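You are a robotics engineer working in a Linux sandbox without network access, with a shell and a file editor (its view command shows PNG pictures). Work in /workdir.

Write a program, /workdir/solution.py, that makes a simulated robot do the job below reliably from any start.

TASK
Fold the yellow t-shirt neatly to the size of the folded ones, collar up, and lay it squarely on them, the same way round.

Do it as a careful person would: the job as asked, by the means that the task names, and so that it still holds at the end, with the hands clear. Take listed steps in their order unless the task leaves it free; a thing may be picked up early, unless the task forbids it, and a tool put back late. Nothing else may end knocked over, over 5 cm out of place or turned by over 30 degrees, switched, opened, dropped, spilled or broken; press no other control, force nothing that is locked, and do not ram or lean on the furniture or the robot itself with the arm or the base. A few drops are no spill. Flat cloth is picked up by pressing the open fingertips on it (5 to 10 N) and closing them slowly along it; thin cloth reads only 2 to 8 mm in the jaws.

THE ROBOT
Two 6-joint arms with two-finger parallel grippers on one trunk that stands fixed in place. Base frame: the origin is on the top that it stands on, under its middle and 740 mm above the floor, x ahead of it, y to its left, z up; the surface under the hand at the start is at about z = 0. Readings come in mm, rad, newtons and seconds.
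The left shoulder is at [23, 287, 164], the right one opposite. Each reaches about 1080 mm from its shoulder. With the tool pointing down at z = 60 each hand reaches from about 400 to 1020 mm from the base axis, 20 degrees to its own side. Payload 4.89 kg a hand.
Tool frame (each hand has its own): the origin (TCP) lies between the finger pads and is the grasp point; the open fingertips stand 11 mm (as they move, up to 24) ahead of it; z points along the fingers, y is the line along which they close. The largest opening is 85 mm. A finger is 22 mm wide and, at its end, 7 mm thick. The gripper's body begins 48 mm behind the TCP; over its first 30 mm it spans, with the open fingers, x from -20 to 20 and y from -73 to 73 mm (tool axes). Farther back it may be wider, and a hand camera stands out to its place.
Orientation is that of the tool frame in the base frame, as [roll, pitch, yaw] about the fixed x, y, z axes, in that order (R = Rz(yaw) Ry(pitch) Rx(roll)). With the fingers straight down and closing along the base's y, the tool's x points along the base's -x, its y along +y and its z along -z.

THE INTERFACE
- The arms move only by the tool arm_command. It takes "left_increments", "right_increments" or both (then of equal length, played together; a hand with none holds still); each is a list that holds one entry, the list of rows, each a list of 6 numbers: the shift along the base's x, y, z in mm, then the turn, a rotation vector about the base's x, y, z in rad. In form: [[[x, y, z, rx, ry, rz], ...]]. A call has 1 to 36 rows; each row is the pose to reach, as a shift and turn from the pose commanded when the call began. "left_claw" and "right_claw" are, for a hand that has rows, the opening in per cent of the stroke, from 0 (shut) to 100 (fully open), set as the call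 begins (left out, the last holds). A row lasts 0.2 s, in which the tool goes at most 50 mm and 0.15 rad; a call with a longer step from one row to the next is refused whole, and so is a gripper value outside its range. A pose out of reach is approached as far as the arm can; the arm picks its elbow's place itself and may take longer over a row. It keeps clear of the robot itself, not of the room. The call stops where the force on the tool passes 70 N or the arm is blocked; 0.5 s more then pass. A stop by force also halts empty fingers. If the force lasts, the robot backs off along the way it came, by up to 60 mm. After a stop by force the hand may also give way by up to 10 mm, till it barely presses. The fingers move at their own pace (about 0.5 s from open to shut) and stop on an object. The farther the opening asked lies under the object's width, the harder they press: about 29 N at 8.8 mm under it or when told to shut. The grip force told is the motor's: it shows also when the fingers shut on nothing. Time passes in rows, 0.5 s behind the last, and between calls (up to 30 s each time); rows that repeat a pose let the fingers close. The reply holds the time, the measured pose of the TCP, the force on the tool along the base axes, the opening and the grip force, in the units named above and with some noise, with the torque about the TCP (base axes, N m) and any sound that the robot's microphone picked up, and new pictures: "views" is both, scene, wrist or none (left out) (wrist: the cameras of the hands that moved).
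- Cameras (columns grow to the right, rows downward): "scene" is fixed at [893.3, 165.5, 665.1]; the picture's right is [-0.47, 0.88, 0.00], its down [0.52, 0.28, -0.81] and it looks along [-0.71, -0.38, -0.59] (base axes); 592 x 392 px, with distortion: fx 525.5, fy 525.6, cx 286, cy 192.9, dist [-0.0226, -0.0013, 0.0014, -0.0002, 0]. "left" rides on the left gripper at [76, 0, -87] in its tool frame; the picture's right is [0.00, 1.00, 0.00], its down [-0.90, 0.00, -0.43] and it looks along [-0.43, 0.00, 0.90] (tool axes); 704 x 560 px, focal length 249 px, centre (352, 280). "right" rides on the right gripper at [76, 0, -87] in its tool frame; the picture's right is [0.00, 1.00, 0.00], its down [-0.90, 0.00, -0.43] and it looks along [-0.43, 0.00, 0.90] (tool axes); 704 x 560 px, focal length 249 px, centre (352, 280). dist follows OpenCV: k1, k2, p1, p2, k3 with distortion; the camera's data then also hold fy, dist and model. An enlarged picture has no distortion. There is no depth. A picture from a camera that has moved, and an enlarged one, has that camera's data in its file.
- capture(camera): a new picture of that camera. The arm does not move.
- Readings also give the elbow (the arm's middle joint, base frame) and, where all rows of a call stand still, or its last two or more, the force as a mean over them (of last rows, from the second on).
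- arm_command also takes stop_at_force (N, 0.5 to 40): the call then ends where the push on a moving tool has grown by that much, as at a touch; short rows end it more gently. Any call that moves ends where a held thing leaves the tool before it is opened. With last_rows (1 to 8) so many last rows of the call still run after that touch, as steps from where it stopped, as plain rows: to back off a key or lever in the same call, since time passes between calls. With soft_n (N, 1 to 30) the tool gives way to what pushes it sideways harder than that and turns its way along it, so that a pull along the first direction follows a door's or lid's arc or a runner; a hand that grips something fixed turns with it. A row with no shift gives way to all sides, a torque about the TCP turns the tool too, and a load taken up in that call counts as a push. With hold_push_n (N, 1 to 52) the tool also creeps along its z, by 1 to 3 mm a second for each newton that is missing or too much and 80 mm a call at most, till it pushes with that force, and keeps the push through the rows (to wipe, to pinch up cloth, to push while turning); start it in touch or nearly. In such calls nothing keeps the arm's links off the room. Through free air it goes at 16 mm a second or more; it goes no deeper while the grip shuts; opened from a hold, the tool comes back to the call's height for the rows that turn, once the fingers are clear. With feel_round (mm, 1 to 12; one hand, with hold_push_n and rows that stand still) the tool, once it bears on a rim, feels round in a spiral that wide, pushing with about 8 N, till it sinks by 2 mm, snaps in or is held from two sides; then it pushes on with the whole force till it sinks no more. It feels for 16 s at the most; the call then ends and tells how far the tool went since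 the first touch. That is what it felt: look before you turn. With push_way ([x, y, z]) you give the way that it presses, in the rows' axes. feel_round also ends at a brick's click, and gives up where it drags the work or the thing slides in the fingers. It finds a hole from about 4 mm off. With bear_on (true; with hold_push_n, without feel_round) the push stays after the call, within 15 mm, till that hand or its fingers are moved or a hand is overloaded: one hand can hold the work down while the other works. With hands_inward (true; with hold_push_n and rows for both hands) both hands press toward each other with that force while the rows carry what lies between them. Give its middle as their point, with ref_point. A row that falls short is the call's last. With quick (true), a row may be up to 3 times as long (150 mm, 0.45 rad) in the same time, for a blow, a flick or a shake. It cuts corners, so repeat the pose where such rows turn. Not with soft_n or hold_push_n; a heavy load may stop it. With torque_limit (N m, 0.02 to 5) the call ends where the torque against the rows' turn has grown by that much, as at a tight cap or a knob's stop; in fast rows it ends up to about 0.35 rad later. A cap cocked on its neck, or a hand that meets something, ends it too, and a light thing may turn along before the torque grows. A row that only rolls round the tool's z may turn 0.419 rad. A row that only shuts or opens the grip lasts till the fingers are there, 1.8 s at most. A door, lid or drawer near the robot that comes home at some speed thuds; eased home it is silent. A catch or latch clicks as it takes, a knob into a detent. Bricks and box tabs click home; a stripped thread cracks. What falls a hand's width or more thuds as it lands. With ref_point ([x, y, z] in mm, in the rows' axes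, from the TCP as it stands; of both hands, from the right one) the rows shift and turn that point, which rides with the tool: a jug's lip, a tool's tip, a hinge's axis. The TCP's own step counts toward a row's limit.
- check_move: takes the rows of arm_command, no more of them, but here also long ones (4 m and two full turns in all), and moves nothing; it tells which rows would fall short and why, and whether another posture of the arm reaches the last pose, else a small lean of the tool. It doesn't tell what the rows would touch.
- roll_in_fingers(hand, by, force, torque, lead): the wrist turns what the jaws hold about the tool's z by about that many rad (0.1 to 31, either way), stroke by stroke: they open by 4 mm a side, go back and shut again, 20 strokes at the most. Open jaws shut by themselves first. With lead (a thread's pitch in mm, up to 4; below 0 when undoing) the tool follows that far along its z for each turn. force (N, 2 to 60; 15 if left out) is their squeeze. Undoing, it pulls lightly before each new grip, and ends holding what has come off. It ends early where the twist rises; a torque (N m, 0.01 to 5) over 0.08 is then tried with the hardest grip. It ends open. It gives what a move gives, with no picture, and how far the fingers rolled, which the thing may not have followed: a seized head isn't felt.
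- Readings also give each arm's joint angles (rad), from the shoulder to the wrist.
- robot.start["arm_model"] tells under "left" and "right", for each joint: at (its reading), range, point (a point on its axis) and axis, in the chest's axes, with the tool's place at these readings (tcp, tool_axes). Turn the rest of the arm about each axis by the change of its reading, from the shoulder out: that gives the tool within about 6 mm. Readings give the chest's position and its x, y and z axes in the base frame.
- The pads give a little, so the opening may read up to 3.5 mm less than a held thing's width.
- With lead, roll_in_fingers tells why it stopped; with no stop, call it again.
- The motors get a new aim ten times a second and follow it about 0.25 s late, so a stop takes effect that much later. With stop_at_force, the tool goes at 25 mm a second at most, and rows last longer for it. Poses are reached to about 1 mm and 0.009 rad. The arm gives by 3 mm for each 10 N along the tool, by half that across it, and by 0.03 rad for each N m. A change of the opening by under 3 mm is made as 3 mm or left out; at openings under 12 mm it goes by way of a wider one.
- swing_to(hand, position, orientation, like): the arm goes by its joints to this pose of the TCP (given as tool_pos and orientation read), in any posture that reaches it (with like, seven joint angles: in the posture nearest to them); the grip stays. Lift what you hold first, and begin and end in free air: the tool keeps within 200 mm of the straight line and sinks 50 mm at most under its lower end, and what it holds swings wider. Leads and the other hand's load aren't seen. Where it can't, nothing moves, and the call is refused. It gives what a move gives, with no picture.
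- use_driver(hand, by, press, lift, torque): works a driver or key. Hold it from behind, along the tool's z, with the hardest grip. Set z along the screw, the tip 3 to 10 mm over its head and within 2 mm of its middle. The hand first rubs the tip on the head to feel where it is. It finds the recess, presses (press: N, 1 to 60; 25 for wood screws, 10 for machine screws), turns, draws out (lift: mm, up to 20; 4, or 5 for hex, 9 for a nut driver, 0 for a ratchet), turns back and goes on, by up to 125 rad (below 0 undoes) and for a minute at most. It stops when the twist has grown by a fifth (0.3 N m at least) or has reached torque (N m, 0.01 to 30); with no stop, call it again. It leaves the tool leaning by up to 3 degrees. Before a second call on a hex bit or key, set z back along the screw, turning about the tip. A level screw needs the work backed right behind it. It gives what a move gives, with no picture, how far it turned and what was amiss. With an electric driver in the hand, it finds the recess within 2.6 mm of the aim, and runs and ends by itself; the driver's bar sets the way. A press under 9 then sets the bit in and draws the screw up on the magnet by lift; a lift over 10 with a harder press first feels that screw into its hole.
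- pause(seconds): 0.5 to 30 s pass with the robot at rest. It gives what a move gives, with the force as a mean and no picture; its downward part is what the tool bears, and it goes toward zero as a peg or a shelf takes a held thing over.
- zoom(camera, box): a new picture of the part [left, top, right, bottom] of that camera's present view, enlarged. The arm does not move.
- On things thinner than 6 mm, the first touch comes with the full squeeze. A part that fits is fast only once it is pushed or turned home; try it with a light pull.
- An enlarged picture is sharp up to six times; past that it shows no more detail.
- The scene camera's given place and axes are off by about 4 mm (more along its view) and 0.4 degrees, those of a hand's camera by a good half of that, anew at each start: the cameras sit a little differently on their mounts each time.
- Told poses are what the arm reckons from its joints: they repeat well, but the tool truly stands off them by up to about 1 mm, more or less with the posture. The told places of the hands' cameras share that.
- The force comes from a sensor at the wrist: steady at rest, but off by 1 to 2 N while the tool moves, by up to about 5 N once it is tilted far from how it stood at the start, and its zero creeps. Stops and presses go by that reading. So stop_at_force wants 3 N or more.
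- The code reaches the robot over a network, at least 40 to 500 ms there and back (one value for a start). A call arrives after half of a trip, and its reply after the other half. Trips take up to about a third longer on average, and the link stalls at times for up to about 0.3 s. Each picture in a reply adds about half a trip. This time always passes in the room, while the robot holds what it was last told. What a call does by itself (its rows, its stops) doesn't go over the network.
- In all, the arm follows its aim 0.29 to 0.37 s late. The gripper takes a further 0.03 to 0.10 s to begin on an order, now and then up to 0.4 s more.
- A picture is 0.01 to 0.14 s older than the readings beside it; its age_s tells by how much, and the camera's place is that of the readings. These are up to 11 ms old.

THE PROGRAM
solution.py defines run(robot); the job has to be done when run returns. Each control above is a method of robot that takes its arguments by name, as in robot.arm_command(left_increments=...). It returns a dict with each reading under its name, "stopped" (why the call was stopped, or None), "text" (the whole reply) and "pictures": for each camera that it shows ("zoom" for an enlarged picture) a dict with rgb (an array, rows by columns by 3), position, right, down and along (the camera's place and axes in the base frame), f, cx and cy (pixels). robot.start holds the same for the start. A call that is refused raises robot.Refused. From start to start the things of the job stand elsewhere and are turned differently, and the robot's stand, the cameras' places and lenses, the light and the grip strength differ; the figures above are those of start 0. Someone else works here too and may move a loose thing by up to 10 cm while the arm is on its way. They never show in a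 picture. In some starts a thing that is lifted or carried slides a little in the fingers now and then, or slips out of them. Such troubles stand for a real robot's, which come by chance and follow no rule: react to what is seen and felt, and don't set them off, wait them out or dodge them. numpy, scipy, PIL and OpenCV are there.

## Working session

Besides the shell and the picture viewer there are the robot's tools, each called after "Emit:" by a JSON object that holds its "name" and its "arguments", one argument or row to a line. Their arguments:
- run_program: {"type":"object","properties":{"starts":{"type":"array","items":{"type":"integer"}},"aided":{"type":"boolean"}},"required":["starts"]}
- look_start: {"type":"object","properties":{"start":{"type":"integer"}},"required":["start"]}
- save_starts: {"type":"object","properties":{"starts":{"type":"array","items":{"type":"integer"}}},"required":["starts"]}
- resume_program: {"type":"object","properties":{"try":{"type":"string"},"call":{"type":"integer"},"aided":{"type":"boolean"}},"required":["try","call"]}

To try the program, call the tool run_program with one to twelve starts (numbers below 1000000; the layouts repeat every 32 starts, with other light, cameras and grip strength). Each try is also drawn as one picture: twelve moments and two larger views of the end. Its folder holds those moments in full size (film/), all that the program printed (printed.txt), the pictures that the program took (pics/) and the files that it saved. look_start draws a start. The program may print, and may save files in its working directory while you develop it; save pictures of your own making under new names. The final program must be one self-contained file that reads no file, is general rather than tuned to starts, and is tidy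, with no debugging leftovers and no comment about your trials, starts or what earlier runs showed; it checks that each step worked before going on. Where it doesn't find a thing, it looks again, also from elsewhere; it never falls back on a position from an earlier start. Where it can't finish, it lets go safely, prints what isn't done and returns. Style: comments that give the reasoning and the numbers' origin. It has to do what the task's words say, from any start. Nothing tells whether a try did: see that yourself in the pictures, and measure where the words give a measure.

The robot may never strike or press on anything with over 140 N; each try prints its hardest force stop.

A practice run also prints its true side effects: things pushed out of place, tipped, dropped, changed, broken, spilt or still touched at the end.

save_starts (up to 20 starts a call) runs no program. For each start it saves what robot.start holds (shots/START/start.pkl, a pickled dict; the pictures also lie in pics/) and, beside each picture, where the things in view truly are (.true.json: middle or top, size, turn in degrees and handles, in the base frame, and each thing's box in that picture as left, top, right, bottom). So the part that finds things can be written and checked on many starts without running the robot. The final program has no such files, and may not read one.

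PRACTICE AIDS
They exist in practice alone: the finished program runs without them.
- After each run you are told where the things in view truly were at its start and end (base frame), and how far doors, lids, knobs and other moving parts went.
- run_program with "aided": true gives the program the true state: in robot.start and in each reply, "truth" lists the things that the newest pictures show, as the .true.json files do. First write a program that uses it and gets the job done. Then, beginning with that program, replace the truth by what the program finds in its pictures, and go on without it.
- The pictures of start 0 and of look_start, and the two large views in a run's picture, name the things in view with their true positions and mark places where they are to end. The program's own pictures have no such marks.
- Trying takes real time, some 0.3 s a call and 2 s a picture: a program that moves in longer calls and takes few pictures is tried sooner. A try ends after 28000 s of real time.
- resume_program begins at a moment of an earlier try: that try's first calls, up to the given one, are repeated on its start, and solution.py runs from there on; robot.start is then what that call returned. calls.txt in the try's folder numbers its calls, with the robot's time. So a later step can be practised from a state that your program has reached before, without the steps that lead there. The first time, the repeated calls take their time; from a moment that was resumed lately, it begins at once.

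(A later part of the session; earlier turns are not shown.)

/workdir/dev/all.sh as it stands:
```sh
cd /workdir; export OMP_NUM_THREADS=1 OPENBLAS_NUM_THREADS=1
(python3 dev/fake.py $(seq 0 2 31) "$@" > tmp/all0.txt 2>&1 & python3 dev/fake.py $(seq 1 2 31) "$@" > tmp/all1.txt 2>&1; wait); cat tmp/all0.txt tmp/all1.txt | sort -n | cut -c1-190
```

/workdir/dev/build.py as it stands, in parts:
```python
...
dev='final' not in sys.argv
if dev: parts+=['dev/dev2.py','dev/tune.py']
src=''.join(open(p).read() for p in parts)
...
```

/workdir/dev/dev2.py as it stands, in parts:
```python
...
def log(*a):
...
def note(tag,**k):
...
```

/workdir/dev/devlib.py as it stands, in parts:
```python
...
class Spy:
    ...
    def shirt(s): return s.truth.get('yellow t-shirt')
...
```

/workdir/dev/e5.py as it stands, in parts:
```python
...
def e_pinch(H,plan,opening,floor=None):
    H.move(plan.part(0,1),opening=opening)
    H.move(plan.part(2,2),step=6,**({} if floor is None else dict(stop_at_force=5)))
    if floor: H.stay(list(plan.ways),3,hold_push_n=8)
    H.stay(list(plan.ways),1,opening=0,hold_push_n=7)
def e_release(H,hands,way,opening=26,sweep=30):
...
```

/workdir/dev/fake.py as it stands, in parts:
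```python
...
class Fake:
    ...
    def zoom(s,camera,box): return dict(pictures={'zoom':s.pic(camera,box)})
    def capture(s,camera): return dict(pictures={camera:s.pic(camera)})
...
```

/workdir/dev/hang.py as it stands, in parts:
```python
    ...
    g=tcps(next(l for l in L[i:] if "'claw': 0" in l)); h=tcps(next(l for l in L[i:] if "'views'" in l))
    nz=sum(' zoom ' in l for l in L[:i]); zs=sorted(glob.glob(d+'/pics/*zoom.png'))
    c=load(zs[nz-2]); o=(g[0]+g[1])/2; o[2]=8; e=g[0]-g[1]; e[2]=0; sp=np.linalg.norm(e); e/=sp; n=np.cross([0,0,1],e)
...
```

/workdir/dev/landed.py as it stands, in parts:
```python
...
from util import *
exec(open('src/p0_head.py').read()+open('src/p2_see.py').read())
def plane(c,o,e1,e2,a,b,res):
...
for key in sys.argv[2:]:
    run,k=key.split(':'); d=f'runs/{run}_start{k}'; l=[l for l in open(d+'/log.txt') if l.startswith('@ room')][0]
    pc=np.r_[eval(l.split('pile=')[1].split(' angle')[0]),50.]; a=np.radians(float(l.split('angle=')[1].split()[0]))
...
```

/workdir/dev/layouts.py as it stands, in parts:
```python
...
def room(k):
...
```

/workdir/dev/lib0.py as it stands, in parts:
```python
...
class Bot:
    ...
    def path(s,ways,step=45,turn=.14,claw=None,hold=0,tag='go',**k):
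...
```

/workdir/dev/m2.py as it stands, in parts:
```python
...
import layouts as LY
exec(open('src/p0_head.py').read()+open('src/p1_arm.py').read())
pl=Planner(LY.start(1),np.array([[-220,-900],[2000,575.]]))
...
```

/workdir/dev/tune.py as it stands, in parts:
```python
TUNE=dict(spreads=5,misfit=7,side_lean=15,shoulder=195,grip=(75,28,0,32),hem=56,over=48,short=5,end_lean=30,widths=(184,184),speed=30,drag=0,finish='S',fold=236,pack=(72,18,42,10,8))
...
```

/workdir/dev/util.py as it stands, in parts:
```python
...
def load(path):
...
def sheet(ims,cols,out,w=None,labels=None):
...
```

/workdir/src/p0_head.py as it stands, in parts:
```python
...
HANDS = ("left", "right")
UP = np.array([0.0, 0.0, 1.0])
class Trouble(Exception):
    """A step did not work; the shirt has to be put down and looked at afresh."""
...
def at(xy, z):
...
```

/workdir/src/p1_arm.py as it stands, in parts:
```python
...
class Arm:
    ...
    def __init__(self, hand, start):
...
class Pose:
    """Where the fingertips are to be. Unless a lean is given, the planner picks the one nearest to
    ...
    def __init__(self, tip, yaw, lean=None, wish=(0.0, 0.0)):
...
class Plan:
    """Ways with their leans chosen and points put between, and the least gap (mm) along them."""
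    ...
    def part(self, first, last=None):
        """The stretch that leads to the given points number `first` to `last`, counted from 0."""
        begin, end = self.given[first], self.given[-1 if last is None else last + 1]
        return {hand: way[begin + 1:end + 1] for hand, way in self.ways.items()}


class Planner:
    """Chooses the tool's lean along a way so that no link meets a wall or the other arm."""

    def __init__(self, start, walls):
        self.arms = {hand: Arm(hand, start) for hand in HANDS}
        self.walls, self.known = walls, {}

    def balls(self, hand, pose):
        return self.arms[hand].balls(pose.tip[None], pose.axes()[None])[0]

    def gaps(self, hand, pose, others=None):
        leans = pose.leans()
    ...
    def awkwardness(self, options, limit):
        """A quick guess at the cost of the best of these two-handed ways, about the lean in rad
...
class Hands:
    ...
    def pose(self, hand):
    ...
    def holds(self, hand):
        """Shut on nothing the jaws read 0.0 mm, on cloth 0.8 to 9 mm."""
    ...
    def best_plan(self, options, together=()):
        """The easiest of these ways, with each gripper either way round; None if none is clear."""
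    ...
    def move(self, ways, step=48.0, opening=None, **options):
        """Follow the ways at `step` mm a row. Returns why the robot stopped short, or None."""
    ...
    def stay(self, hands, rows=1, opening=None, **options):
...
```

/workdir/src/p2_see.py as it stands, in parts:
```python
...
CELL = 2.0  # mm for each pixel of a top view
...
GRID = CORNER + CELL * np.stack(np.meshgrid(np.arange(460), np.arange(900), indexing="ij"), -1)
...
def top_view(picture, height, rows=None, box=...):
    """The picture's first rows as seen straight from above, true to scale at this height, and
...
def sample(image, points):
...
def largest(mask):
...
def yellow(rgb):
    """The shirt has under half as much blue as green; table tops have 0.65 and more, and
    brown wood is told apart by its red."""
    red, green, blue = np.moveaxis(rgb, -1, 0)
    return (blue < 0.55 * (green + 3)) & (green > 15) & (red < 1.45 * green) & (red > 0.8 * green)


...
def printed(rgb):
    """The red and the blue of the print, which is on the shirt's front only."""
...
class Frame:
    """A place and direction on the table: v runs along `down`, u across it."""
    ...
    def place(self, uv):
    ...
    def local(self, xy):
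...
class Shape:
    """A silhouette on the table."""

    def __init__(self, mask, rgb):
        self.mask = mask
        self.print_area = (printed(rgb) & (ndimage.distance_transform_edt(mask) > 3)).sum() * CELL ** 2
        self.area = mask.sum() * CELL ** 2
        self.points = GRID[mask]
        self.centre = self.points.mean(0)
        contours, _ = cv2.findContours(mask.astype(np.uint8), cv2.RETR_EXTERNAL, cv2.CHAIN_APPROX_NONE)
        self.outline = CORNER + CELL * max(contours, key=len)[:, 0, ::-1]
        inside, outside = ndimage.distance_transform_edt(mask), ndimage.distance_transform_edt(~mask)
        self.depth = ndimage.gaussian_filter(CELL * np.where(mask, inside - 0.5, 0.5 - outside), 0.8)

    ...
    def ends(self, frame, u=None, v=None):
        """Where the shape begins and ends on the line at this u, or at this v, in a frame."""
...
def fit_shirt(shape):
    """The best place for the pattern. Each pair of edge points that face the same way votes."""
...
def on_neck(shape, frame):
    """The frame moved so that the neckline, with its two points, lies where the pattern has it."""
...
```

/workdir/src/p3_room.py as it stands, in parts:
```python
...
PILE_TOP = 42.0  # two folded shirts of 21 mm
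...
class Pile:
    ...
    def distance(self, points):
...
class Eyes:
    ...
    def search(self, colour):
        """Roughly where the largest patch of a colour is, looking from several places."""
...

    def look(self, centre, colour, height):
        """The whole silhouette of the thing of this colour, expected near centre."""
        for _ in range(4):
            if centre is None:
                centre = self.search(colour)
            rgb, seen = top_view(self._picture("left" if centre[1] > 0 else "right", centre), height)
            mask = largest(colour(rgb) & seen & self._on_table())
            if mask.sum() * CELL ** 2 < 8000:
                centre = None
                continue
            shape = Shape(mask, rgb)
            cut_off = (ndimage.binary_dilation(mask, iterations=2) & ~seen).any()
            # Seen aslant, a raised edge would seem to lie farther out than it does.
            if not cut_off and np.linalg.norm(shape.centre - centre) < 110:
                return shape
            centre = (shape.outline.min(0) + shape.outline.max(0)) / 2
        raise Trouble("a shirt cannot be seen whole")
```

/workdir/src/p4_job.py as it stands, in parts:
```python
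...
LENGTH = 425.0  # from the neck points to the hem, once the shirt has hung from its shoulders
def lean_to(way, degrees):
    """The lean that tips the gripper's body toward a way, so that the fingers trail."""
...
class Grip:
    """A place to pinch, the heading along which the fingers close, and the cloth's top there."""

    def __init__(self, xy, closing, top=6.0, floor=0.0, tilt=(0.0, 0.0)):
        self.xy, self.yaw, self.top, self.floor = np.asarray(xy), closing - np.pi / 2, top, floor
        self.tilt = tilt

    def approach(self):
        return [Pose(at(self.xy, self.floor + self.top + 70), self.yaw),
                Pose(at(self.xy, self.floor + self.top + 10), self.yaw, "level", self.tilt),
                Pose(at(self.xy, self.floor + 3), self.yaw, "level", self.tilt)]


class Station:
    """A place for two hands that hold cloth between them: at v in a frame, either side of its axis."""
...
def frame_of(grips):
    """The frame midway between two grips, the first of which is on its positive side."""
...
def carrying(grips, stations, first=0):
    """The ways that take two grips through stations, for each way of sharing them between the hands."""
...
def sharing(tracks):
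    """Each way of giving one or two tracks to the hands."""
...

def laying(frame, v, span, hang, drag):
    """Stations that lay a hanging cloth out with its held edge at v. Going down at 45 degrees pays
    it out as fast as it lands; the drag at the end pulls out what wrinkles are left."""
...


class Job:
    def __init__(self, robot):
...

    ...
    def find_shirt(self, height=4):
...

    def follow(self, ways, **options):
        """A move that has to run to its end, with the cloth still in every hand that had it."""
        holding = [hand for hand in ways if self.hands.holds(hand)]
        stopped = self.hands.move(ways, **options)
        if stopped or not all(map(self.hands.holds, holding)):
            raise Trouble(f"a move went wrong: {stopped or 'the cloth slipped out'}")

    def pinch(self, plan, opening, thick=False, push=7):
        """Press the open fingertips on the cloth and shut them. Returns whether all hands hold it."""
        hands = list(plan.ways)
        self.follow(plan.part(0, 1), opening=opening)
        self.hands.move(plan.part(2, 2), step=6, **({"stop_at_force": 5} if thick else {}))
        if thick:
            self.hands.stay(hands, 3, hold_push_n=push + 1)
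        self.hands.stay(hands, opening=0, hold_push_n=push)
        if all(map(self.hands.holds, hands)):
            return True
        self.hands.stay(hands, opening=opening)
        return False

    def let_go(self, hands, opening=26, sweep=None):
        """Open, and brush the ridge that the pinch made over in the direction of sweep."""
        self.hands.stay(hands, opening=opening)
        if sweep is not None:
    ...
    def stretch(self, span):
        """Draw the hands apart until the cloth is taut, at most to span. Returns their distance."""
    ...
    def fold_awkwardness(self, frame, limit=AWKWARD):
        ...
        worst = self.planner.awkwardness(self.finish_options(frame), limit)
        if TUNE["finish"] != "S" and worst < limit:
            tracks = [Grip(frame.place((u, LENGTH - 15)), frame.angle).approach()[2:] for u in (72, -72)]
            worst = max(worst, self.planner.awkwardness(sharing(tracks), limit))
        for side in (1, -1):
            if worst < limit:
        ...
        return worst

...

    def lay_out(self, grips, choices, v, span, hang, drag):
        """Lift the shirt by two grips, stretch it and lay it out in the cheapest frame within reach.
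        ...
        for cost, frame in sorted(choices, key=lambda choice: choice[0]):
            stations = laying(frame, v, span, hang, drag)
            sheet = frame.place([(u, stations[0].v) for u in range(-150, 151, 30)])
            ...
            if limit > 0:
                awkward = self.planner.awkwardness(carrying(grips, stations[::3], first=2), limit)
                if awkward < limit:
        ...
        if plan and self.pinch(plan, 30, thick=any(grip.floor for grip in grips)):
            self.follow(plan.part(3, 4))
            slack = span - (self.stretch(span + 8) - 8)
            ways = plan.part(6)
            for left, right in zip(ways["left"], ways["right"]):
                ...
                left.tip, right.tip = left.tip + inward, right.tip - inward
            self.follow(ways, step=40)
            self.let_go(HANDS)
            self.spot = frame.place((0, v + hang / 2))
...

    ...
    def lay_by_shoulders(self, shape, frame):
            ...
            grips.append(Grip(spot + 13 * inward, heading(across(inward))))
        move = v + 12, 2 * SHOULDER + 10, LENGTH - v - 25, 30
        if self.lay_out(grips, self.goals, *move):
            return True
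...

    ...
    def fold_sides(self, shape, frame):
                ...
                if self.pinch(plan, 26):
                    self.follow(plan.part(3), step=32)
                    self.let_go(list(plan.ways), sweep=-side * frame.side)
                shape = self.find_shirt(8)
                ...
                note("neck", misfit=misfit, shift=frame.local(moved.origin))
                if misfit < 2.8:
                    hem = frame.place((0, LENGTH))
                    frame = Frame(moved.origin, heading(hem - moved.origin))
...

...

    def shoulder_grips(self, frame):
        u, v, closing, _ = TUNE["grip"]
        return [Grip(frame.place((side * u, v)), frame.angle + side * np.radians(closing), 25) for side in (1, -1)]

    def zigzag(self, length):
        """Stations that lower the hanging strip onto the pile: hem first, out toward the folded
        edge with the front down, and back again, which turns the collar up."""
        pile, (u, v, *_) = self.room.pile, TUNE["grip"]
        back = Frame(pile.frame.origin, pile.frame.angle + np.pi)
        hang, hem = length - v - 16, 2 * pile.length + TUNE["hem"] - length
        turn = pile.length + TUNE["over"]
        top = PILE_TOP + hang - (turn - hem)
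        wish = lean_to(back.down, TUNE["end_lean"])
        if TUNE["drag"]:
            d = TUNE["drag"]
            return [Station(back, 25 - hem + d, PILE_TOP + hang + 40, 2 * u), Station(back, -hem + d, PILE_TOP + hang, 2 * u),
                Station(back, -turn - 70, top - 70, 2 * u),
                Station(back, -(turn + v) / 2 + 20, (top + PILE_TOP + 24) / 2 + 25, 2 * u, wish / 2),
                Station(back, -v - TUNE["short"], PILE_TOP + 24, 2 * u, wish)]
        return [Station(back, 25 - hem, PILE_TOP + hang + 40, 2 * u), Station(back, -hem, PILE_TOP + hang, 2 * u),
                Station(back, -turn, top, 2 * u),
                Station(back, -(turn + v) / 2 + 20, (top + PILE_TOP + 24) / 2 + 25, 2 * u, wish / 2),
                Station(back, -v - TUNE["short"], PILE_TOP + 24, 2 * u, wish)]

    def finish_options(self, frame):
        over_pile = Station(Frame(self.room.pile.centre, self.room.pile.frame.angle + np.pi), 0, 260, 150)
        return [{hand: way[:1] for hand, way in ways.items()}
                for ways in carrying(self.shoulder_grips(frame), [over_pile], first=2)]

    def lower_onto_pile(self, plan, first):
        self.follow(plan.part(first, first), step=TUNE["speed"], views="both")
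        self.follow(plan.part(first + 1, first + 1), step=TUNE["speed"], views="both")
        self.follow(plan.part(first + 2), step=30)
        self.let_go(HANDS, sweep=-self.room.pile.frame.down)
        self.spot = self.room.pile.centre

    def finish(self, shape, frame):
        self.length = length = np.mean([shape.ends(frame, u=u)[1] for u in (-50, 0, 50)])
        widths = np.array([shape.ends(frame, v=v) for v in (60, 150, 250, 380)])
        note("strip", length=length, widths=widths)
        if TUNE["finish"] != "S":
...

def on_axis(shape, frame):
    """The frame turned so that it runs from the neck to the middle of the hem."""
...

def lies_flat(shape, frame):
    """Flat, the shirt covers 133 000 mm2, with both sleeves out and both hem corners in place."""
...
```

```bash
cd /workdir; sleep 45; cat tmp/all0.txt tmp/all1.txt | sort -n | cut -c1-170; pgrep -f fake.py
```

```text
0 AB 20s sim 133 ['222', '210'] cost 0.4 0.7 0.5 0.5 0.9 ['@ result off=[-1, 11, 1, 2] fill=99.4 print=0.0 cpu=18']
1 AB 37s sim 139 ['222', '225'] cost 0.5 0.9 0.5 0.5 0.9 ['@ result off=[0, 11, 0, 3] fill=99.9 print=0.0 cpu=33']
2 AB 29s sim 144 ['222', '180'] cost 0.4 0.7 0.3 0.3 0.9 2.5 ['']
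3 AB 56s sim 137 ['222', '134'] cost 0.4 0.9 0.5 0.5 1.9 ['']
4 AB 38s sim 141 ['222', '225'] cost 0.7 0.9 0.5 0.5 0.9 ['@ result off=[-1, 13, 1, 3] fill=102.0 print=0.0 cpu=34']
5 AB 42s sim 112 ['222', '255'] cost 1.3 1.3 0.1 0.6 X ['@ trouble why=the strip cannot be taken cpu=40']
6 AB 21s sim 143 ['27', '359'] cost 0.6 0.4 0.0 0.0 0.3 1.3 ['@ result off=[-1, 12, 1, 1] fill=99.8 print=0.0 cpu=19']
7 AB 18s sim 132 ['222', '210'] cost 0.4 0.7 0.6 0.5 0.4 ['@ result off=[-1, 11, 1, 2] fill=99.7 print=0.0 cpu=17']
8 AB 23s sim 124 ['222', '149'] cost 0.6 1.5 X 0.7 0.4 0.9 ['']
9 AB 20s sim 152 ['222', '285'] cost 0.4 1.5 0.0 0.8 0.5 1.0 ['@ result off=[-1, 11, 1, 2] fill=99.7 print=0.0 cpu=19']
10 AB 21s sim 127 ['222', '119'] cost 0.4 0.4 0.5 0.2 1.6 ['@ result off=[-1, 11, 0, 2] fill=99.7 print=0.0 cpu=20']
11 AB 31s sim 128 ['222', '255'] cost 0.6 1.3 0.1 0.6 0.7 X ['@ trouble why=the package cannot be taken cpu=30']
12 AB 22s sim 144 ['27', '359'] cost 0.6 0.4 0.0 0.0 0.3 1.8 ['@ result off=[-1, 11, 1, 1] fill=99.6 print=0.0 cpu=22']
13 AB 17s sim 127 ['222', '224'] cost 0.4 0.4 0.3 0.5 0.7 ['@ result off=[-1, 11, 1, 2] fill=99.6 print=0.0 cpu=16']
14 AB 76s sim 184 ['222', '255', '104'] cost 0.5 0.7 1.9 0.4 0.1 1.2 ['@ result off=[-1, 12, 0, 2] fill=99.7 print=0.0 cpu=72']
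15 AB 20s sim 130 ['222', '240'] cost 0.4 0.4 0.2 0.5 1.0 ['@ result off=[-1, 11, 1, 2] fill=99.6 print=0.0 cpu=20']
16 AB 46s sim 139 ['222', '104'] cost 0.6 1.3 0.7 0.1 1.6 ['']
17 AB 23s sim 129 ['222', '104'] cost 0.4 1.3 0.5 0.1 0.7 X ['@ trouble why=the package cannot be taken cpu=22']
18 AB 23s sim 137 ['222', '240'] cost 0.4 0.1 0.2 0.6 1.0 ['@ result off=[-1, 11, 1, 2] fill=99.6 print=0.0 cpu=21']
19 AB 18s sim 127 ['222', '224'] cost 0.4 0.4 0.3 0.5 0.6 ['@ result off=[0, 11, 0, 1] fill=99.8 print=0.0 cpu=16']
20 AB 37s sim 107 ['222', '225'] cost 0.8 1.8 0.7 0.5 X ['@ trouble why=the strip cannot be taken cpu=35']
21 AB 24s sim 130 ['222', '240'] cost 0.8 0.4 0.3 0.5 0.9 ['@ result off=[-1, 11, 1, 2] fill=99.6 print=0.0 cpu=23']
22 AB 19s sim 126 ['222', '240'] cost 0.4 0.1 0.2 0.6 1.0 ['@ result off=[-1, 11, 1, 1] fill=99.8 print=0.0 cpu=18']
23 AB 27s sim 111 ['222', '104'] cost 0.9 1.3 0.7 0.1 X ['@ trouble why=the strip cannot be taken cpu=26']
24 AB 25s sim 137 ['222', '225'] cost 0.9 0.9 0.6 0.5 0.6 ['@ result off=[-1, 11, 0, 1] fill=99.8 print=0.0 cpu=23']
25 AB 20s sim 134 ['222', '225'] cost 0.4 0.9 0.5 0.5 1.3 ['@ result off=[-1, 11, 1, 2] fill=99.6 print=0.0 cpu=19']
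27 AB 22s sim 123 ['222', '180'] cost 0.4 0.7 0.3 0.3 0.9 X ['@ trouble why=the package cannot be taken cpu=21']
29 AB 15s sim 133 ['222', '210'] cost 0.6 0.7 0.5 0.5 1.2 ['@ result off=[-1, 11, 1, 2] fill=99.7 print=0.0 cpu=15']
7812
7819
```

```bash
cd /workdir; cat > dev/sides.py <<'E'
import sys,re; sys.path.insert(0,'dev')
from util import *
exec(open('src/p0_head.py').read()+open('src/p2_see.py').read()); exec('def on_axis'+open('src/p4_job.py').read().split('def on_axis')[1].split('def lies_flat')[0])
def shape_of(p,z):
    rgb,seen=top_view(load(p),z); return Shape(largest(yellow(rgb)&seen),rgb)
for d in sorted(sum([glob.glob(f'runs/{r}_start*') for r in sys.argv[1:]],[])):
    L=open(d+'/log.txt').read().splitlines(); zs=sorted(glob.glob(d+'/pics/*zoom.png'))
    I=[i for i,l in enumerate(L) if l.startswith('@ side')]; S=[i for i,l in enumerate(L) if l.startswith('@ strip')]
    if not S: continue
    nz=lambda i:sum(' zoom ' in l for l in L[:i])
    W=re.search(r"'widths': \((\d+), (\d+)\)",L[0]); W=(int(W[1]),int(W[2])) if W else (184,184)
    flat=shape_of(zs[nz(I[0])-1],4); fr,mis=on_neck(flat,fit_shirt(flat).frame); fr=on_axis(flat,fr)
    I=[i for i in I if i<S[0]]
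    strip=shape_of(zs[nz(I[-1])-1],8); nom=lambda v:np.interp(v,(127,407),W)/2
    e=np.array([strip.ends(fr,v=v)*(-1,1)-nom(v) for v in (60,150,250,380)]).round().astype(int)
    f2,m2=on_neck(strip,fr)
    sp=[eval(L[i].split('spots=')[1].split(' cpu')[0]) for i in I]; sh=[l.split('shift=')[1].split(' cpu')[0] for l in L if l.startswith('@ neck')][:1]
    print(d[5:].replace('_start','/').ljust(7),W,'+',e[:,1].tolist(),'-',e[:,0].tolist(),'neck',sh[0],np.round(fr.local(f2.origin)).astype(int).tolist(),round(m2,1),[s[0] for s in sp if s])
E
python3 dev/sides.py 017 020
```

```text
017/0   (184, 184) + [3, 1, 3, 2] - [-13, -7, -2, 1] neck [2, 0] [4, -1] 1.2 [[226, 104], [195, 108]]
017/13  (184, 184) + [5, 3, 2, 8] - [-5, 0, 1, 3] neck [4, 2] [4, 2] 0.7 [[217, 120], [193, 117]]
017/15  (184, 184) + [-8, -6, 0, 8] - [-13, -8, -4, 0] neck [4, 1] [0, 2] 1.0 [[234, 101], [224, 112]]
017/19  (184, 184) + [-4, -6, -5, 1] - [3, 5, 7, 7] neck [0, 0] [-8, 1] 0.7 [[221, 97], [227, 116], [229, 109]]
017/26  (184, 184) + [0, 0, 1, 5] - [-12, -7, -1, 3] neck [0, 1] [2, 2] 0.8 [[206, 119], [170, 111]]
017/29  (184, 184) + [1, 4, 8, 5] - [-4, 0, 2, 3] neck [4, 2] [-4, 1] 1.5 [[228, 100], [229, 108]]
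017/7   (184, 184) + [-2, -1, 1, -9] - [-4, 0, 7, 10] neck [0, 1] [-4, 1] 1.0 [[223, 114], [225, 112]]
017/9   (184, 184) + [-1, -1, 2, 2] - [-3, -1, 5, 11] neck [2, -1] [2, -2] 1.3 [[224, 107], [221, 122]]
020/0   (168, 168) + [5, 3, 5, 9] - [7, 8, 14, 22] neck [-4, 0] [-4, 0] 1.5 [[230, 96], [226, 109]]
020/1   (184, 184) + [12, -3, 5, 4] - [-6, -3, 1, 8] neck [2, -1] [-2, -2] 2.4 [[225, 99], [226, 97]]
020/13  (168, 168) + [2, 2, 4, 5] - [-5, -2, 0, 2] neck [4, 0] [-2, 0] 0.8 [[233, 105], [229, 116]]
020/19  (172, 130) + [-3, -2, 1, -1] - [-4, 1, 11, 16] neck [6, 1] [4, 0] 1.3 [[233, 100], [226, 111]]
020/21  (184, 140) + [-4, -6, 0, 4] - [-3, -2, -1, 2] neck [0, 0] [-2, 2] 0.9 [[229, 100], [226, 114]]
020/26  (184, 184) + [5, 8, 13, 8] - [-5, -6, -2, -4] neck [0, 1] [-4, 0] 1.8 [[229, 102], [231, 103]]
020/29  (156, 156) + [-1, -2, -1, -11] - [-4, -1, 2, 3] neck [4, 1] [0, 0] 0.8 [[230, 100], [224, 110]]
020/31  (184, 184) + [-20, -19, -15, -5] - [20, 19, 15, 6] neck [-18, -2] [-18, -1] 0.9 [[222, 97], [222, 119]]
020/9   (184, 184) + [6, 6, 9, 1] - [-9, -8, -6, -2] neck [2, 0] [-2, -1] 1.0 [[225, 105], [216, 116]]
```

```bash
cd /workdir; cat > dev/col.py <<'E'
import sys,re; sys.path.insert(0,'dev')
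from util import *
exec(open('src/p0_head.py').read()+open('src/p2_see.py').read())
rows=[]
for d in sorted(glob.glob('runs/01[3457]_start*')+glob.glob('runs/020_start*')):
    zs=sorted(glob.glob(d+'/pics/*zoom.png'))
    if len(zs)<3: continue
    rgb,seen=top_view(load(zs[-1]),10); m=largest(yellow(rgb)&seen)
    if m.sum()<1000: continue
    c=rgb[m&yellow(rgb)]; t=rgb[seen&~ndimage.binary_dilation(m,iterations=3)&ndimage.binary_dilation(m,iterations=20)]; t=t[(t[:,0]>.6*t[:,1])&(t[:,1]>25)]
    f=lambda x,q:np.round(np.percentile(x,q),2).tolist()
    rows.append([*f(c[:,2]/c[:,1],[50,97]),*f(c[:,0]/c[:,1],[3,50]),*f(c[:,1],[3,50]),*f(t[:,2]/t[:,1],[2,50]),*f(t[:,0]/t[:,1],[50,98])])
rows=np.array(rows); np.set_printoptions(suppress=True,linewidth=150)
print('b/g50 b/g97 r/g3 r/g50 g3 g50 | table b/g2 b/g50 r/g50 r/g98'); print(np.percentile(rows,[0,10,50,90,100],axis=0).round(2))
E
python3 dev/col.py; cat tmp/all0.txt tmp/all1.txt | sort -n | cut -c1-170 | tail -5
```

```text
b/g50 b/g97 r/g3 r/g50 g3 g50 | table b/g2 b/g50 r/g50 r/g98
[[  0.24   0.35   0.87   0.98  23.64  74.28   0.59   0.74   0.84   0.89]
 [  0.29   0.41   1.     1.06  43.32  79.71   0.64   0.81   0.91   0.95]
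 [  0.32   0.46   1.04   1.08  60.64 101.74   0.75   0.86   0.95   0.98]
 [  0.36   0.5    1.11   1.15  87.34 129.08   0.83   0.89   1.     1.08]
 [  0.41   0.57   1.14   1.18 115.2  151.09   0.9    0.95   1.04   1.11]]
27 AB 22s sim 123 ['222', '180'] cost 0.4 0.7 0.3 0.3 0.9 X ['@ trouble why=the package cannot be taken cpu=21']
28 AB 20s sim 134 ['222', '225'] cost 1.4 1.0 0.5 0.5 0.7 ['@ result off=[-1, 11, 1, 1] fill=99.7 print=0.0 cpu=20']
29 AB 15s sim 133 ['222', '210'] cost 0.6 0.7 0.5 0.5 1.2 ['@ result off=[-1, 11, 1, 2] fill=99.7 print=0.0 cpu=15']
30 AB 28s sim 135 ['222', '119'] cost 0.6 0.4 0.5 0.2 1.5 ['@ result off=[-1, 11, 1, 2] fill=99.5 print=0.0 cpu=26']
31 AB 22s sim 166 ['222', '149'] cost 0.4 1.5 X 0.2 0.1 0.9 1.2 ['@ result off=[-1, 10, 1, 2] fill=99.7 print=0.0 cpu=21']
```

```bash
cd /workdir; python3 - <<'E'
import re
s=open('src/p2_see.py').read()
s=s.replace('''    """The shirt has under half as much blue as green; table tops have 0.65 and more, and
    brown wood is told apart by its red."""
    red, green, blue = np.moveaxis(rgb, -1, 0)
    return (blue < 0.55 * (green + 3)) & (green > 15) & (red < 1.45 * green) & (red > 0.8 * green)''','''    """The shirt has under half as much blue as green, table tops 0.6 and more even in the shade.
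    Brown wood is told apart by its red."""
    red, green, blue = np.moveaxis(rgb, -1, 0)
    return (blue < 0.57 * green - 2) & (green > 15) & (red < 1.45 * green) & (red > 0.85 * green)''')
open('src/p2_see.py','w').write(s)
E
cat > dev/res.py <<'E'
import sys,re; sys.path.insert(0,'dev')
from util import *
exec(open('src/p0_head.py').read()+open('src/p2_see.py').read())
ims=[];lab=[]
for key in sys.argv[1:]:
    run,k=key.split(':'); d=f'runs/{run}_start{k}'; l=[l for l in open(d+'/log.txt') if l.startswith('@ room')][0]
    pc=np.array(eval(l.split('pile=')[1].split(' angle')[0]),float); a=np.radians(float(l.split('angle=')[1].split()[0])); F=Frame(pc,a)
    rgb,seen=top_view(load(sorted(glob.glob(d+'/pics/*zoom.png'))[-1]),56); m=largest(yellow(rgb)&seen); sh=Shape(m,rgb)
    L=F.local(sh.outline); print(key,np.round(np.r_[L.min(0)+(92,111),L.max(0)-(92,111)]))
    U,V=np.meshgrid(np.arange(-160,160,1.45),np.arange(-160,160,1.45)); P=F.place(np.stack([U,V],-1))
    im=np.stack([sample(rgb[...,c],P) for c in range(3)],-1); im=np.clip(im*220/np.percentile(im,97),0,255).astype(np.uint8)
    cv2.polylines(im,[((L+160)/1.45).round().astype(np.int32)],True,(255,0,255),1); ims.append(im); lab.append(key)
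sheet(ims,6,'tmp/a.png',labels=lab)
E
python3 dev/res.py 020:0 020:9 017:0 017:9 020:31 017:15
```

```text
020:0 [ 6. -4. 28. -5.]
020:9 [  0. -16.  22. -31.]
017:0 [-27.  31.  37.  53.]
017:9 [-383. -154. -384.  -32.]
020:31 [ -9. -11.  36.  -5.]
017:15 [-460.  -99. -292.  -19.]
```

View /workdir/tmp/a.png

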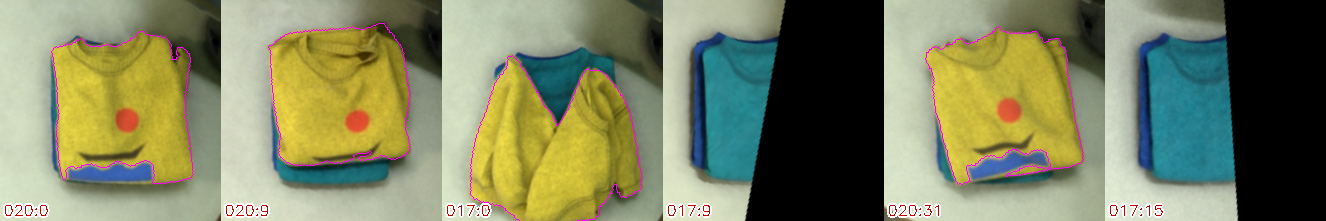

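```bash
cd /workdir; cp -r src src_020; python3 - <<'E'
s=open('src/p1_arm.py').read()
s=s.replace('''        return {hand: way[begin + 1:end + 1] for hand, way in self.ways.items()}
''','''        return {hand: way[begin + 1:end + 1] for hand, way in self.ways.items()}

    def back(self, last, first):
        """The stretch that leads back from the given point number `last` to number `first`."""
        begin, end = self.given[first + 1], self.given[last + 1]
        return {hand: way[begin:end][::-1] for hand, way in self.ways.items()}

    def shifted(self, shifts):
        """The plan with some of its given points moved; shifts maps their numbers to vectors."""
        shifts = np.array([shifts.get(i, np.zeros(3)) for i in range(-1, len(self.given) - 1)])
        shifts = np.stack([np.interp(range(self.given[-1] + 1), self.given, column) for column in shifts.T], 1)
        return Plan({hand: [Pose(p.tip + shift, p.yaw, p.lean, p.wish) for p, shift in zip(way, shifts)]
                     for hand, way in self.ways.items()}, self.given, self.gap)
''')
open('src/p1_arm.py','w').write(s)

s=open('src/p3_room.py').read()
s=s.replace('''    def look(self, centre, colour, height):''','''    def glance(self, colour, height):
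        """Where either hand's camera sees a colour from where it is now, and where they can see."""
        views = [top_view(self.hands.robot.capture(camera=hand)["pictures"][hand], height) for hand in HANDS]
        return (np.any([colour(rgb) & seen for rgb, seen in views], 0),
                np.any([seen for _, seen in views], 0))

    def look(self, centre, colour, height):''')
open('src/p3_room.py','w').write(s)

s=open('src/p2_see.py').read()
s=s.replace('''    def __init__(self, mask, rgb):
        self.mask = mask
        self.print_area = (printed(rgb) & (ndimage.distance_transform_edt(mask) > 3)).sum() * CELL ** 2
''','''    def __init__(self, mask, rgb=None):
        self.mask = mask
        if rgb is not None:
            self.print_area = (printed(rgb) & (ndimage.distance_transform_edt(mask) > 3)).sum() * CELL ** 2
''')
open('src/p2_see.py','w').write(s)

s=open('src/p4_job.py').read()
# grips without tilt
s=s.replace('''    def __init__(self, xy, closing, top=6.0, floor=0.0, tilt=(0.0, 0.0)):
        self.xy, self.yaw, self.top, self.floor = np.asarray(xy), closing - np.pi / 2, top, floor
        self.tilt = tilt
''','''    def __init__(self, xy, closing, top=6.0, floor=0.0):
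        self.xy, self.yaw, self.top, self.floor = np.asarray(xy), closing - np.pi / 2, top, floor
''').replace('"level", self.tilt)','"level")')
a=s.index('def laying('); b=s.index('class Job:')
s=s[:a]+'''def laying(frame, v, span, hang, drag, droop=0):
    """Stations that lay a hanging cloth out with its held edge at v. Going down at 45 degrees pays
    it out as fast as it lands; the drag at the end pulls out what wrinkles are left. A part that
    droops ahead of the hands would be run over, so the last of the way down then leads backward."""
    places = [(hang + drag + 20, hang + 35), (hang / 2 + drag, hang / 2 + 20), (drag, 22), (0, 10)]
    if droop:
        places[1:3] = [(drag + 30, droop + 15), (drag + 30 + 0.5 * droop, 0.65 * droop), (drag + 30 + 0.8 * droop, 18)]
    return [Station(frame, v + ahead, z, span) for ahead, z in places]


'''+s[b:]
a=s.index('    def follow('); b=s.index('    def pinch(')
s=s[:a]+'''    def follow(self, ways, **options):
        """A move that has to run to its end, with the cloth still in every hand that had it."""
        holding = [hand for hand in ways if self.hands.holds(hand)]
        stopped = self.hands.move(ways, **options)
        if stopped or not all(map(self.hands.holds, holding)):
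            raise Trouble(f"a move went wrong: {stopped or 'the cloth slipped out'}")

    def carry_on(self, ways, **options):
        """A move that goes on if the cloth slips out of a hand: what the other one holds is best
        laid down as planned, and the next picture shows what is left to do."""
        while True:
            holding = sum(map(self.hands.holds, ways))
            stopped = self.hands.move(ways, **options)
            if not stopped:
                return
            self.hands.stay(ways, 2)
            if sum(map(self.hands.holds, ways)) == holding:
                raise Trouble(f"a move went wrong: {stopped}")
            hand, way = next(iter(ways.items()))
            passed = np.argmin([np.linalg.norm(pose.tip - self.hands.pose(hand).tip) for pose in way])
            ways = {hand: way[min(passed + 1, len(way) - 1):] for hand, way in ways.items()}

'''+s[b:]
s=s.replace('thick=False, push=7)','thick=False)').replace('hold_push_n=push + 1','hold_push_n=8').replace('hold_push_n=push','hold_push_n=7')
s=s.replace('''        if TUNE["finish"] != "S" and worst < limit:
            tracks = [Grip(frame.place((u, LENGTH - 15)), frame.angle).approach()[2:] for u in (72, -72)]
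            worst = max(worst, self.planner.awkwardness(sharing(tracks), limit))
''','')
s=s.replace('def lay_out(self, grips, choices, v, span, hang, drag):','def lay_out(self, grips, choices, v, span, hang, drag, droop=0):')
s=s.replace('stations = laying(frame, v, span, hang, drag)','stations = laying(frame, v, span, hang, drag, droop)')
s=s.replace('carrying(grips, stations[::3], first=2)','carrying(grips, [stations[0], stations[-1]], first=2)')
s=s.replace('''            self.follow(plan.part(3, 4))
            slack = span - (self.stretch(span + 8) - 8)
''','''            self.carry_on(plan.part(3, 4))
            slack = span - (self.stretch(span + 8) - 8)
''').replace('''            self.follow(ways, step=40)
''','''            self.carry_on(ways, step=40)
''')
s=s.replace('LENGTH - v - 25, 30\n','LENGTH - v - 25, 30, TUNE["droop"]\n')
s=s.replace('''                    self.follow(plan.part(3), step=32)
                    self.let_go(list(plan.ways), sweep=-side * frame.side)''','''                    self.carry_on(plan.part(3), step=32)
                    self.let_go(list(plan.ways), sweep=-side * frame.side)''')
s=s.replace('''                if misfit < 2.8:
                    hem = frame.place((0, LENGTH))''','''                # The neck is found to about 4 mm; more than that, and the fold has dragged the shirt.
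                if misfit < 2.8 and np.linalg.norm(moved.origin - frame.origin) > 7:
                    hem = frame.place((0, LENGTH))''')
a=s.index('    def shoulder_grips(')
s=s[:a]+'''    def shoulder_grips(self, frame):
        u, v, _ = TUNE["grip"]
        return [Grip(frame.place((side * u, v)), frame.angle, 25) for side in (1, -1)]

    def zigzag(self, length):
        """Stations that lower the hanging strip onto the pile: hem first, out toward the folded
        edge with the front down, and back again, which turns the collar up."""
        pile, (u, v, _) = self.room.pile, TUNE["grip"]
        back = Frame(pile.frame.origin, pile.frame.angle + np.pi)
        hang, hem = length - v - 16, 2 * pile.length + TUNE["hem"] - length
        turn = pile.length + TUNE["over"]
        top = PILE_TOP + hang - (turn - hem)
        wish = lean_to(back.down, TUNE["end_lean"])
        return [Station(back, 25 - hem, PILE_TOP + hang + 40, 2 * u), Station(back, -hem, PILE_TOP + hang, 2 * u),
                Station(back, -turn, top, 2 * u),
                Station(back, -(turn + v) / 2 + 10, (top + PILE_TOP + 24) / 2 + 25, 2 * u, wish / 2),
                Station(back, -v - TUNE["short"], PILE_TOP + 24, 2 * u, wish)]

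    def finish_options(self, frame):
        over_pile = Station(Frame(self.room.pile.centre, self.room.pile.frame.angle + np.pi), 0, 260, 150)
        return [{hand: way[:1] for hand, way in ways.items()}
                for ways in carrying(self.shoulder_grips(frame), [over_pile], first=2)]

    def landing_errors(self):
        """How far the half that lies on the pile is off: sideways near the hem and near the fold,
        and lengthways. Beyond 160 mm from the pile's collar end the hanging half hides it."""
        frame = self.room.pile.frame
        mask, seen = self.eyes.glance(yellow, PILE_TOP + 12)
        mask = largest(mask & (frame.local(GRID)[..., 1] < 160) & (self.room.pile.distance(GRID) < 70))
        if mask.sum() * CELL ** 2 < 8000:
            return np.zeros(3)
        local = frame.local(GRID[mask])
        hem = np.percentile(local[:, 1], 3) - 4
        near, far = (np.percentile(part[:, 0], (1, 99))
                     for part in (local[local[:, 1] < hem + 55], local[local[:, 1] > 125]))
        in_view = sample(seen * 1.0, frame.place((0, hem - 15))) > 0.5
        note("landed", near=near, far=far, hem=hem, in_view=in_view)
        if min(np.ptp(near), np.ptp(far)) < 130:
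            return np.zeros(3)
        return np.array([near.mean(), far.mean(), in_view * (hem - TUNE["hem_at"])])

    def land(self, plan):
        """Lay the lower half on the pile, and lift it to try again while it lies askew. Returns the
        plan as corrected."""
        frame, aim = self.room.pile.frame, np.zeros(3)
        for attempt in range(TUNE["landings"]):
            hem, fold = (at(aim[i] * frame.side + aim[2] * frame.down, 0) for i in (0, 1))
            aimed = plan.shifted({5: hem, 6: hem, 7: fold + at((0, 0), aim[2]) - at(aim[2] * frame.down, 0), 8: fold / 3})
            self.follow(aimed.part(5, 5) if attempt == 0 else {hand: way[-1:] for hand, way in aimed.part(5, 5).items()}, step=40)
            self.follow(aimed.part(6, 7), step=TUNE["speed"])
            errors = self.landing_errors()
            if attempt + 1 == TUNE["landings"] or (np.abs(errors) < (7, 7, 14)).all():
                return aimed
            self.follow(aimed.back(7, 5), step=40)
            aim = np.clip(aim - TUNE["gain"] * errors, -35, 35)

    def finish(self, shape, frame):
        frame = centred(shape, frame)
        length = np.mean([shape.ends(frame, u=u)[1] for u in (-50, 0, 50)])
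        note("strip", length=length, widths=np.array([shape.ends(frame, v=v) for v in (60, 150, 250, 380)]))
        grips = self.shoulder_grips(frame)
        stations = self.zigzag(length)
        start, span = frame_of(grips), stations[0].span
        stations[:0] = [Station(start, 30, 150, span), Station(start, 60, stations[0].z - PILE_TOP, span)]
        plan = self.hands.best_plan(carrying(grips, stations), together=[5])
        if not plan or not self.pinch(plan, TUNE["grip"][2], thick=True):
            raise Trouble("the strip cannot be taken")
        self.follow(plan.part(3, 4), step=40)
        plan = self.land(plan)
        self.follow(plan.part(8), step=30, views=TUNE["views"])
        self.let_go(HANDS, sweep=-self.room.pile.frame.down)
        self.spot = self.room.pile.centre
        # The way in is the one way out that is known to be clear.
        away = plan.shifted({8: 30 * UP, 9: 45 * UP})
        self.follow(away.back(10, 7) if 0 else {hand: way[plan.given[8]:][::-1] for hand, way in away.ways.items()})

    def neat(self):
        pile = self.room.pile
        shape = self.find_shirt(PILE_TOP + 14)
        local = pile.frame.local(shape.outline)
        off = np.r_[local.min(0) - (-pile.width / 2, 0), local.max(0) - (pile.width / 2, pile.length)]
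        note("result", off=off, fill=100 * shape.area / np.prod(np.ptp(local, axis=0)), print=shape.print_area)
        return np.abs(off).max() < 20


def centred(shape, frame):
    """The frame moved sideways and turned so that it runs down the middle of a strip."""
    top, bottom = (np.mean([shape.ends(frame, v=v + step) for step in (-10, 0, 10)]) for v in (65, 365))
    return Frame(frame.place((top - (bottom - top) * 65 / 300, 0)), frame.angle + np.arctan2(bottom - top, 300))


'''+s[s.index('def on_axis'):]
s=s.replace("self.follow(away.back(10, 7) if 0 else {hand: way[plan.given[8]:][::-1] for hand, way in away.ways.items()})","self.follow(away.back(9, 7))")
open('src/p4_job.py','w').write(s)
s=open('src/p1_arm.py').read()
s=s.replace('''        return {hand: way[begin:end][::-1] for hand, way in self.ways.items()}''','''        return {hand: way[begin:end + 1][::-1] for hand, way in self.ways.items()}''')
open('src/p1_arm.py','w').write(s)
open('dev/tune.py','w').write('''TUNE=dict(spreads=5,misfit=7,side_lean=15,shoulder=195,droop=80,grip=(61,36,44),hem=56,over=50,short=18,hem_at=36,end_lean=30,widths=(168,152),speed=30,landings=3,gain=1,views='none')
VARS={}
''')
E
python3 dev/build.py; sed -i 's/^    def capture(s,camera): return.*/    def capture(s,camera): return dict(pictures={camera:s.pic(camera)})/' dev/fake.py; OMP_NUM_THREADS=1 python3 dev/fake.py 13; tail -25 tmp/f13/log.txt | cut -c1-200
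```

```text
built 1380 lines
13 AB 16s sim 130 ['222', '224'] cost 0.4 0.4 0.3 0.5 0.5 ['@ result off=[-1, 11, 1, 2] fill=99.7 print=0.0 cpu=16']
  #46 arm_ 3r {} real 0/13 t 91.8 | l [414, -78, 51] F[0, 0, 0] o26.0 | r [175, -212, 51] F[0, 0, 0] o26.0 
  #47 arm_ 14r {'claw': 47} real 0/14 t 95.4 | l [450, 337, 354] F[0, 0, 0] o40.0 | r [337, -65, 524] F[0, 0, 0] o40.0 
  #48 zoom 0r {'camera': 'right'} real 0/14 t None 
@ neck misfit=0.7 shift=[0, 1] cpu=14
@ side side=-1 spots=[] cpu=14
  #49 arm_ 9r {'claw': 47} real 0/14 t 98.0 | l [438, 292, 524] F[0, 0, 0] o40.0 | r [450, -340, 354] F[0, 0, 0] o40.0 
  #50 zoom 0r {'camera': 'left'} real 0/14 t None 
@ strip length=423.0 widths=[[-79, 79], [-79, 79], [-79, 79], [-79, 79]] cpu=14
@ plan gap=20.2 cost=0.5 yaw=[[-45, -84], [135, 96]] end=[[309, 347, 66], [322, 225, 66]] lean=[[8, 0], [16, -28]] cpu=15
  #51 arm_ 23r {'claw': 52} real 0/15 t 103.4 | l [385, 91, 59] F[0, 0, 0] o44.0 | r [471, 5, 59] F[0, 0, 0] o44.0 
  #52 arm_ 6r {'stop_at_force': 5} real 0/15 t 105.4 | l [385, 91, 27] F[0, 0, 0] o44.0 | r [471, 5, 27] F[0, 0, 0] o44.0 
  #53 arm_ 3r {'hold_push_n': 8} real 0/15 t 106.8 | l [385, 91, 27] F[0, 0, 0] o44.0 | r [471, 5, 27] F[0, 0, 0] o44.0 
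  #54 arm_ 1r {'hold_push_n': 7, 'claw': 0} real 0/15 t 107.8 | l [385, 91, 27] F[0, 0, 0] o2.3 | r [471, 5, 27] F[0, 0, 0] o2.3 
  #55 arm_ 13r {} real 0/15 t 111.2 | l [345, 48, 435] F[0, 0, 0] o2.3 | r [430, -41, 435] F[0, 0, 0] o2.3 
  #56 arm_ 8r {} real 0/15 t 113.6 | l [308, 345, 477] F[0, 0, 0] o2.3 | r [320, 222, 477] F[0, 0, 0] o2.3 
  #57 arm_ 14r {} real 0/15 t 117.2 | l [528, 364, 240] F[0, 0, 0] o2.3 | r [541, 242, 240] F[0, 0, 0] o2.3 
  #58 capt 0r {'camera': 'left'} real 0/15 t None 
  #59 capt 0r {'camera': 'right'} real 0/15 t None 
  #60 arm_ 12r {'views': 'none'} real 0/15 t 120.4 | l [309, 343, 90] F[0, 0, 0] o2.3 | r [311, 219, 86] F[0, 0, 0] o2.3 
  #61 arm_ 1r {'claw': 31} real 0/15 t 121.4 | l [309, 343, 90] F[0, 0, 0] o26.0 | r [311, 219, 86] F[0, 0, 0] o26.0 
  #62 arm_ 3r {} real 0/15 t 122.8 | l [283, 338, 95] F[0, 0, 0] o26.0 | r [281, 216, 92] F[0, 0, 0] o26.0 
  #63 arm_ 10r {} real 0/15 t 125.6 | l [528, 364, 240] F[0, 0, 0] o26.0 | r [541, 242, 240] F[0, 0, 0] o26.0 
  #64 arm_ 16r {'claw': 47} real 0/15 t 129.6 | l [438, 292, 524] F[0, 0, 0] o40.0 | r [450, -340, 354] F[0, 0, 0] o40.0 
  #65 zoom 0r {'camera': 'left'} real 0/15 t None 
@ result off=[-1, 11, 1, 2] fill=99.7 print=0.0 cpu=16
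```

```bash
cd /workdir; bash dev/all.sh
```

```text
0 AB 15s sim 135 ['222', '210'] cost 0.4 0.7 0.5 0.5 0.9 ['@ result off=[-1, 11, 1, 2] fill=99.4 print=0.0 cpu=14']
1 AB 34s sim 141 ['222', '225'] cost 0.5 0.9 0.6 0.5 0.7 ['@ result off=[0, 11, 0, 3] fill=99.9 print=0.0 cpu=34']
2 AB 17s sim 131 ['222', '149'] cost 0.4 0.6 0.4 0.2 1.6 ['@ result off=[-1, 11, 1, 2] fill=99.6 print=0.0 cpu=17']
3 AB 42s sim 111 ['222', '104'] cost 0.4 1.3 0.7 0.1 X ['@ trouble why=the strip cannot be taken cpu=41']
4 AB 32s sim 138 ['222', '225'] cost 0.7 0.9 0.6 0.5 0.8 ['@ result off=[-1, 13, 1, 3] fill=102.0 print=0.0 cpu=31']
5 AB 37s sim 113 ['222', '255'] cost 1.4 1.3 0.1 0.6 X ['@ trouble why=the strip cannot be taken cpu=36']
6 AB 20s sim 133 ['27', '359'] cost 0.6 0.4 0.0 0.1 1.5 ['@ result off=[-1, 12, 1, 1] fill=99.8 print=0.0 cpu=20']
7 AB 17s sim 136 ['222', '210'] cost 0.4 0.7 0.6 0.6 0.3 ['@ result off=[-1, 11, 1, 2] fill=99.7 print=0.0 cpu=16']
8 AB 18s sim 138 ['222', '225'] cost 0.6 0.9 0.6 0.5 0.8 ['@ result off=[0, 11, 1, 1] fill=99.6 print=0.0 cpu=18']
9 AB 17s sim 137 ['222', '210'] cost 0.4 0.7 0.5 0.5 1.0 ['@ result off=[-1, 11, 1, 2] fill=99.6 print=0.0 cpu=17']
10 AB 16s sim 129 ['222', '119'] cost 0.4 0.4 0.5 0.2 1.7 ['@ result off=[-1, 11, 0, 2] fill=99.6 print=0.0 cpu=15']
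11 AB 51s sim 133 ['222', '149'] cost 0.6 1.1 1.3 0.4 1.4 ['@ trouble why=the arms have no room for a move cpu=45']
12 AB 17s sim 103 ['27', '359'] cost 0.6 0.4 0.0 0.1 X ['@ trouble why=the strip cannot be taken cpu=17']
13 AB 15s sim 130 ['222', '224'] cost 0.4 0.4 0.3 0.5 0.5 ['@ result off=[-1, 11, 1, 2] fill=99.7 print=0.0 cpu=15']
14 AB 40s sim 144 ['222', '135', '224', '135'] cost 0.5 1.8 1.8 1.8 1.8 ['@ trouble why=the shirt does not come to lie flat cpu=39']
15 AB 17s sim 130 ['222', '224'] cost 0.4 0.4 0.3 0.5 1.2 ['@ result off=[-1, 11, 1, 2] fill=99.6 print=0.0 cpu=17']
16 AB 37s sim 143 ['222', '104'] cost 0.6 1.3 0.7 0.1 1.6 ['@ result off=[0, 11, 0, 2] fill=99.9 print=0.0 cpu=36']
17 AB 25s sim 139 ['222', '225'] cost 0.4 0.9 0.6 0.5 0.9 ['@ result off=[-1, 12, 1, 2] fill=99.6 print=0.0 cpu=25']
18 AB 19s sim 136 ['222', '240'] cost 0.4 0.1 0.2 0.6 0.9 ['@ result off=[-1, 11, 1, 2] fill=99.5 print=0.0 cpu=18']
19 AB 15s sim 128 ['222', '224'] cost 0.4 0.4 0.3 0.5 0.6 ['@ result off=[0, 11, 0, 1] fill=99.8 print=0.0 cpu=15']
20 AB 39s sim 146 ['222', '135', '224', '135'] cost 0.8 1.8 1.8 1.8 1.8 ['@ trouble why=the shirt does not come to lie flat cpu=38']
21 AB 32s sim 125 ['222', '224'] cost 0.8 0.4 0.3 0.5 1.0 ['']
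22 AB 13s sim 131 ['222', '240'] cost 0.4 0.1 0.2 0.6 1.0 ['@ result off=[-1, 11, 1, 1] fill=99.8 print=0.0 cpu=13']
23 AB 27s sim 112 ['222', '104'] cost 0.9 1.3 0.7 0.1 X ['@ trouble why=the strip cannot be taken cpu=27']
24 AB 19s sim 139 ['222', '225'] cost 0.9 0.9 0.6 0.5 0.5 ['@ result off=[-1, 11, 0, 1] fill=99.8 print=0.0 cpu=19']
25 AB 20s sim 130 ['222', '149'] cost 0.4 1.1 1.3 0.4 1.0 ['@ result off=[-1, 11, 1, 2] fill=99.6 print=0.0 cpu=20']
26 AB 19s sim 136 ['222', '210'] cost 0.4 0.7 0.6 0.6 0.9 ['@ result off=[-1, 11, 1, 2] fill=99.7 print=0.0 cpu=18']
27 AB 17s sim 130 ['222', '149'] cost 0.4 0.6 0.4 0.2 1.7 ['@ result off=[-1, 12, 1, 1] fill=99.8 print=0.0 cpu=16']
28 AB 21s sim 138 ['222', '225'] cost 1.4 1.0 0.6 0.5 0.6 ['@ result off=[-1, 11, 1, 1] fill=99.7 print=0.0 cpu=21']
29 AB 17s sim 135 ['222', '210'] cost 0.6 0.7 0.5 0.5 1.2 ['@ result off=[-1, 11, 1, 2] fill=99.6 print=0.0 cpu=16']
30 AB 21s sim 136 ['222', '119'] cost 0.4 0.4 0.5 0.2 1.5 ['@ result off=[-1, 11, 1, 2] fill=99.6 print=0.0 cpu=21']
31 AB 20s sim 139 ['222', '225'] cost 0.4 0.9 0.6 0.5 0.8 ['@ result off=[-1, 10, 1, 2] fill=99.7 print=0.0 cpu=20']
```

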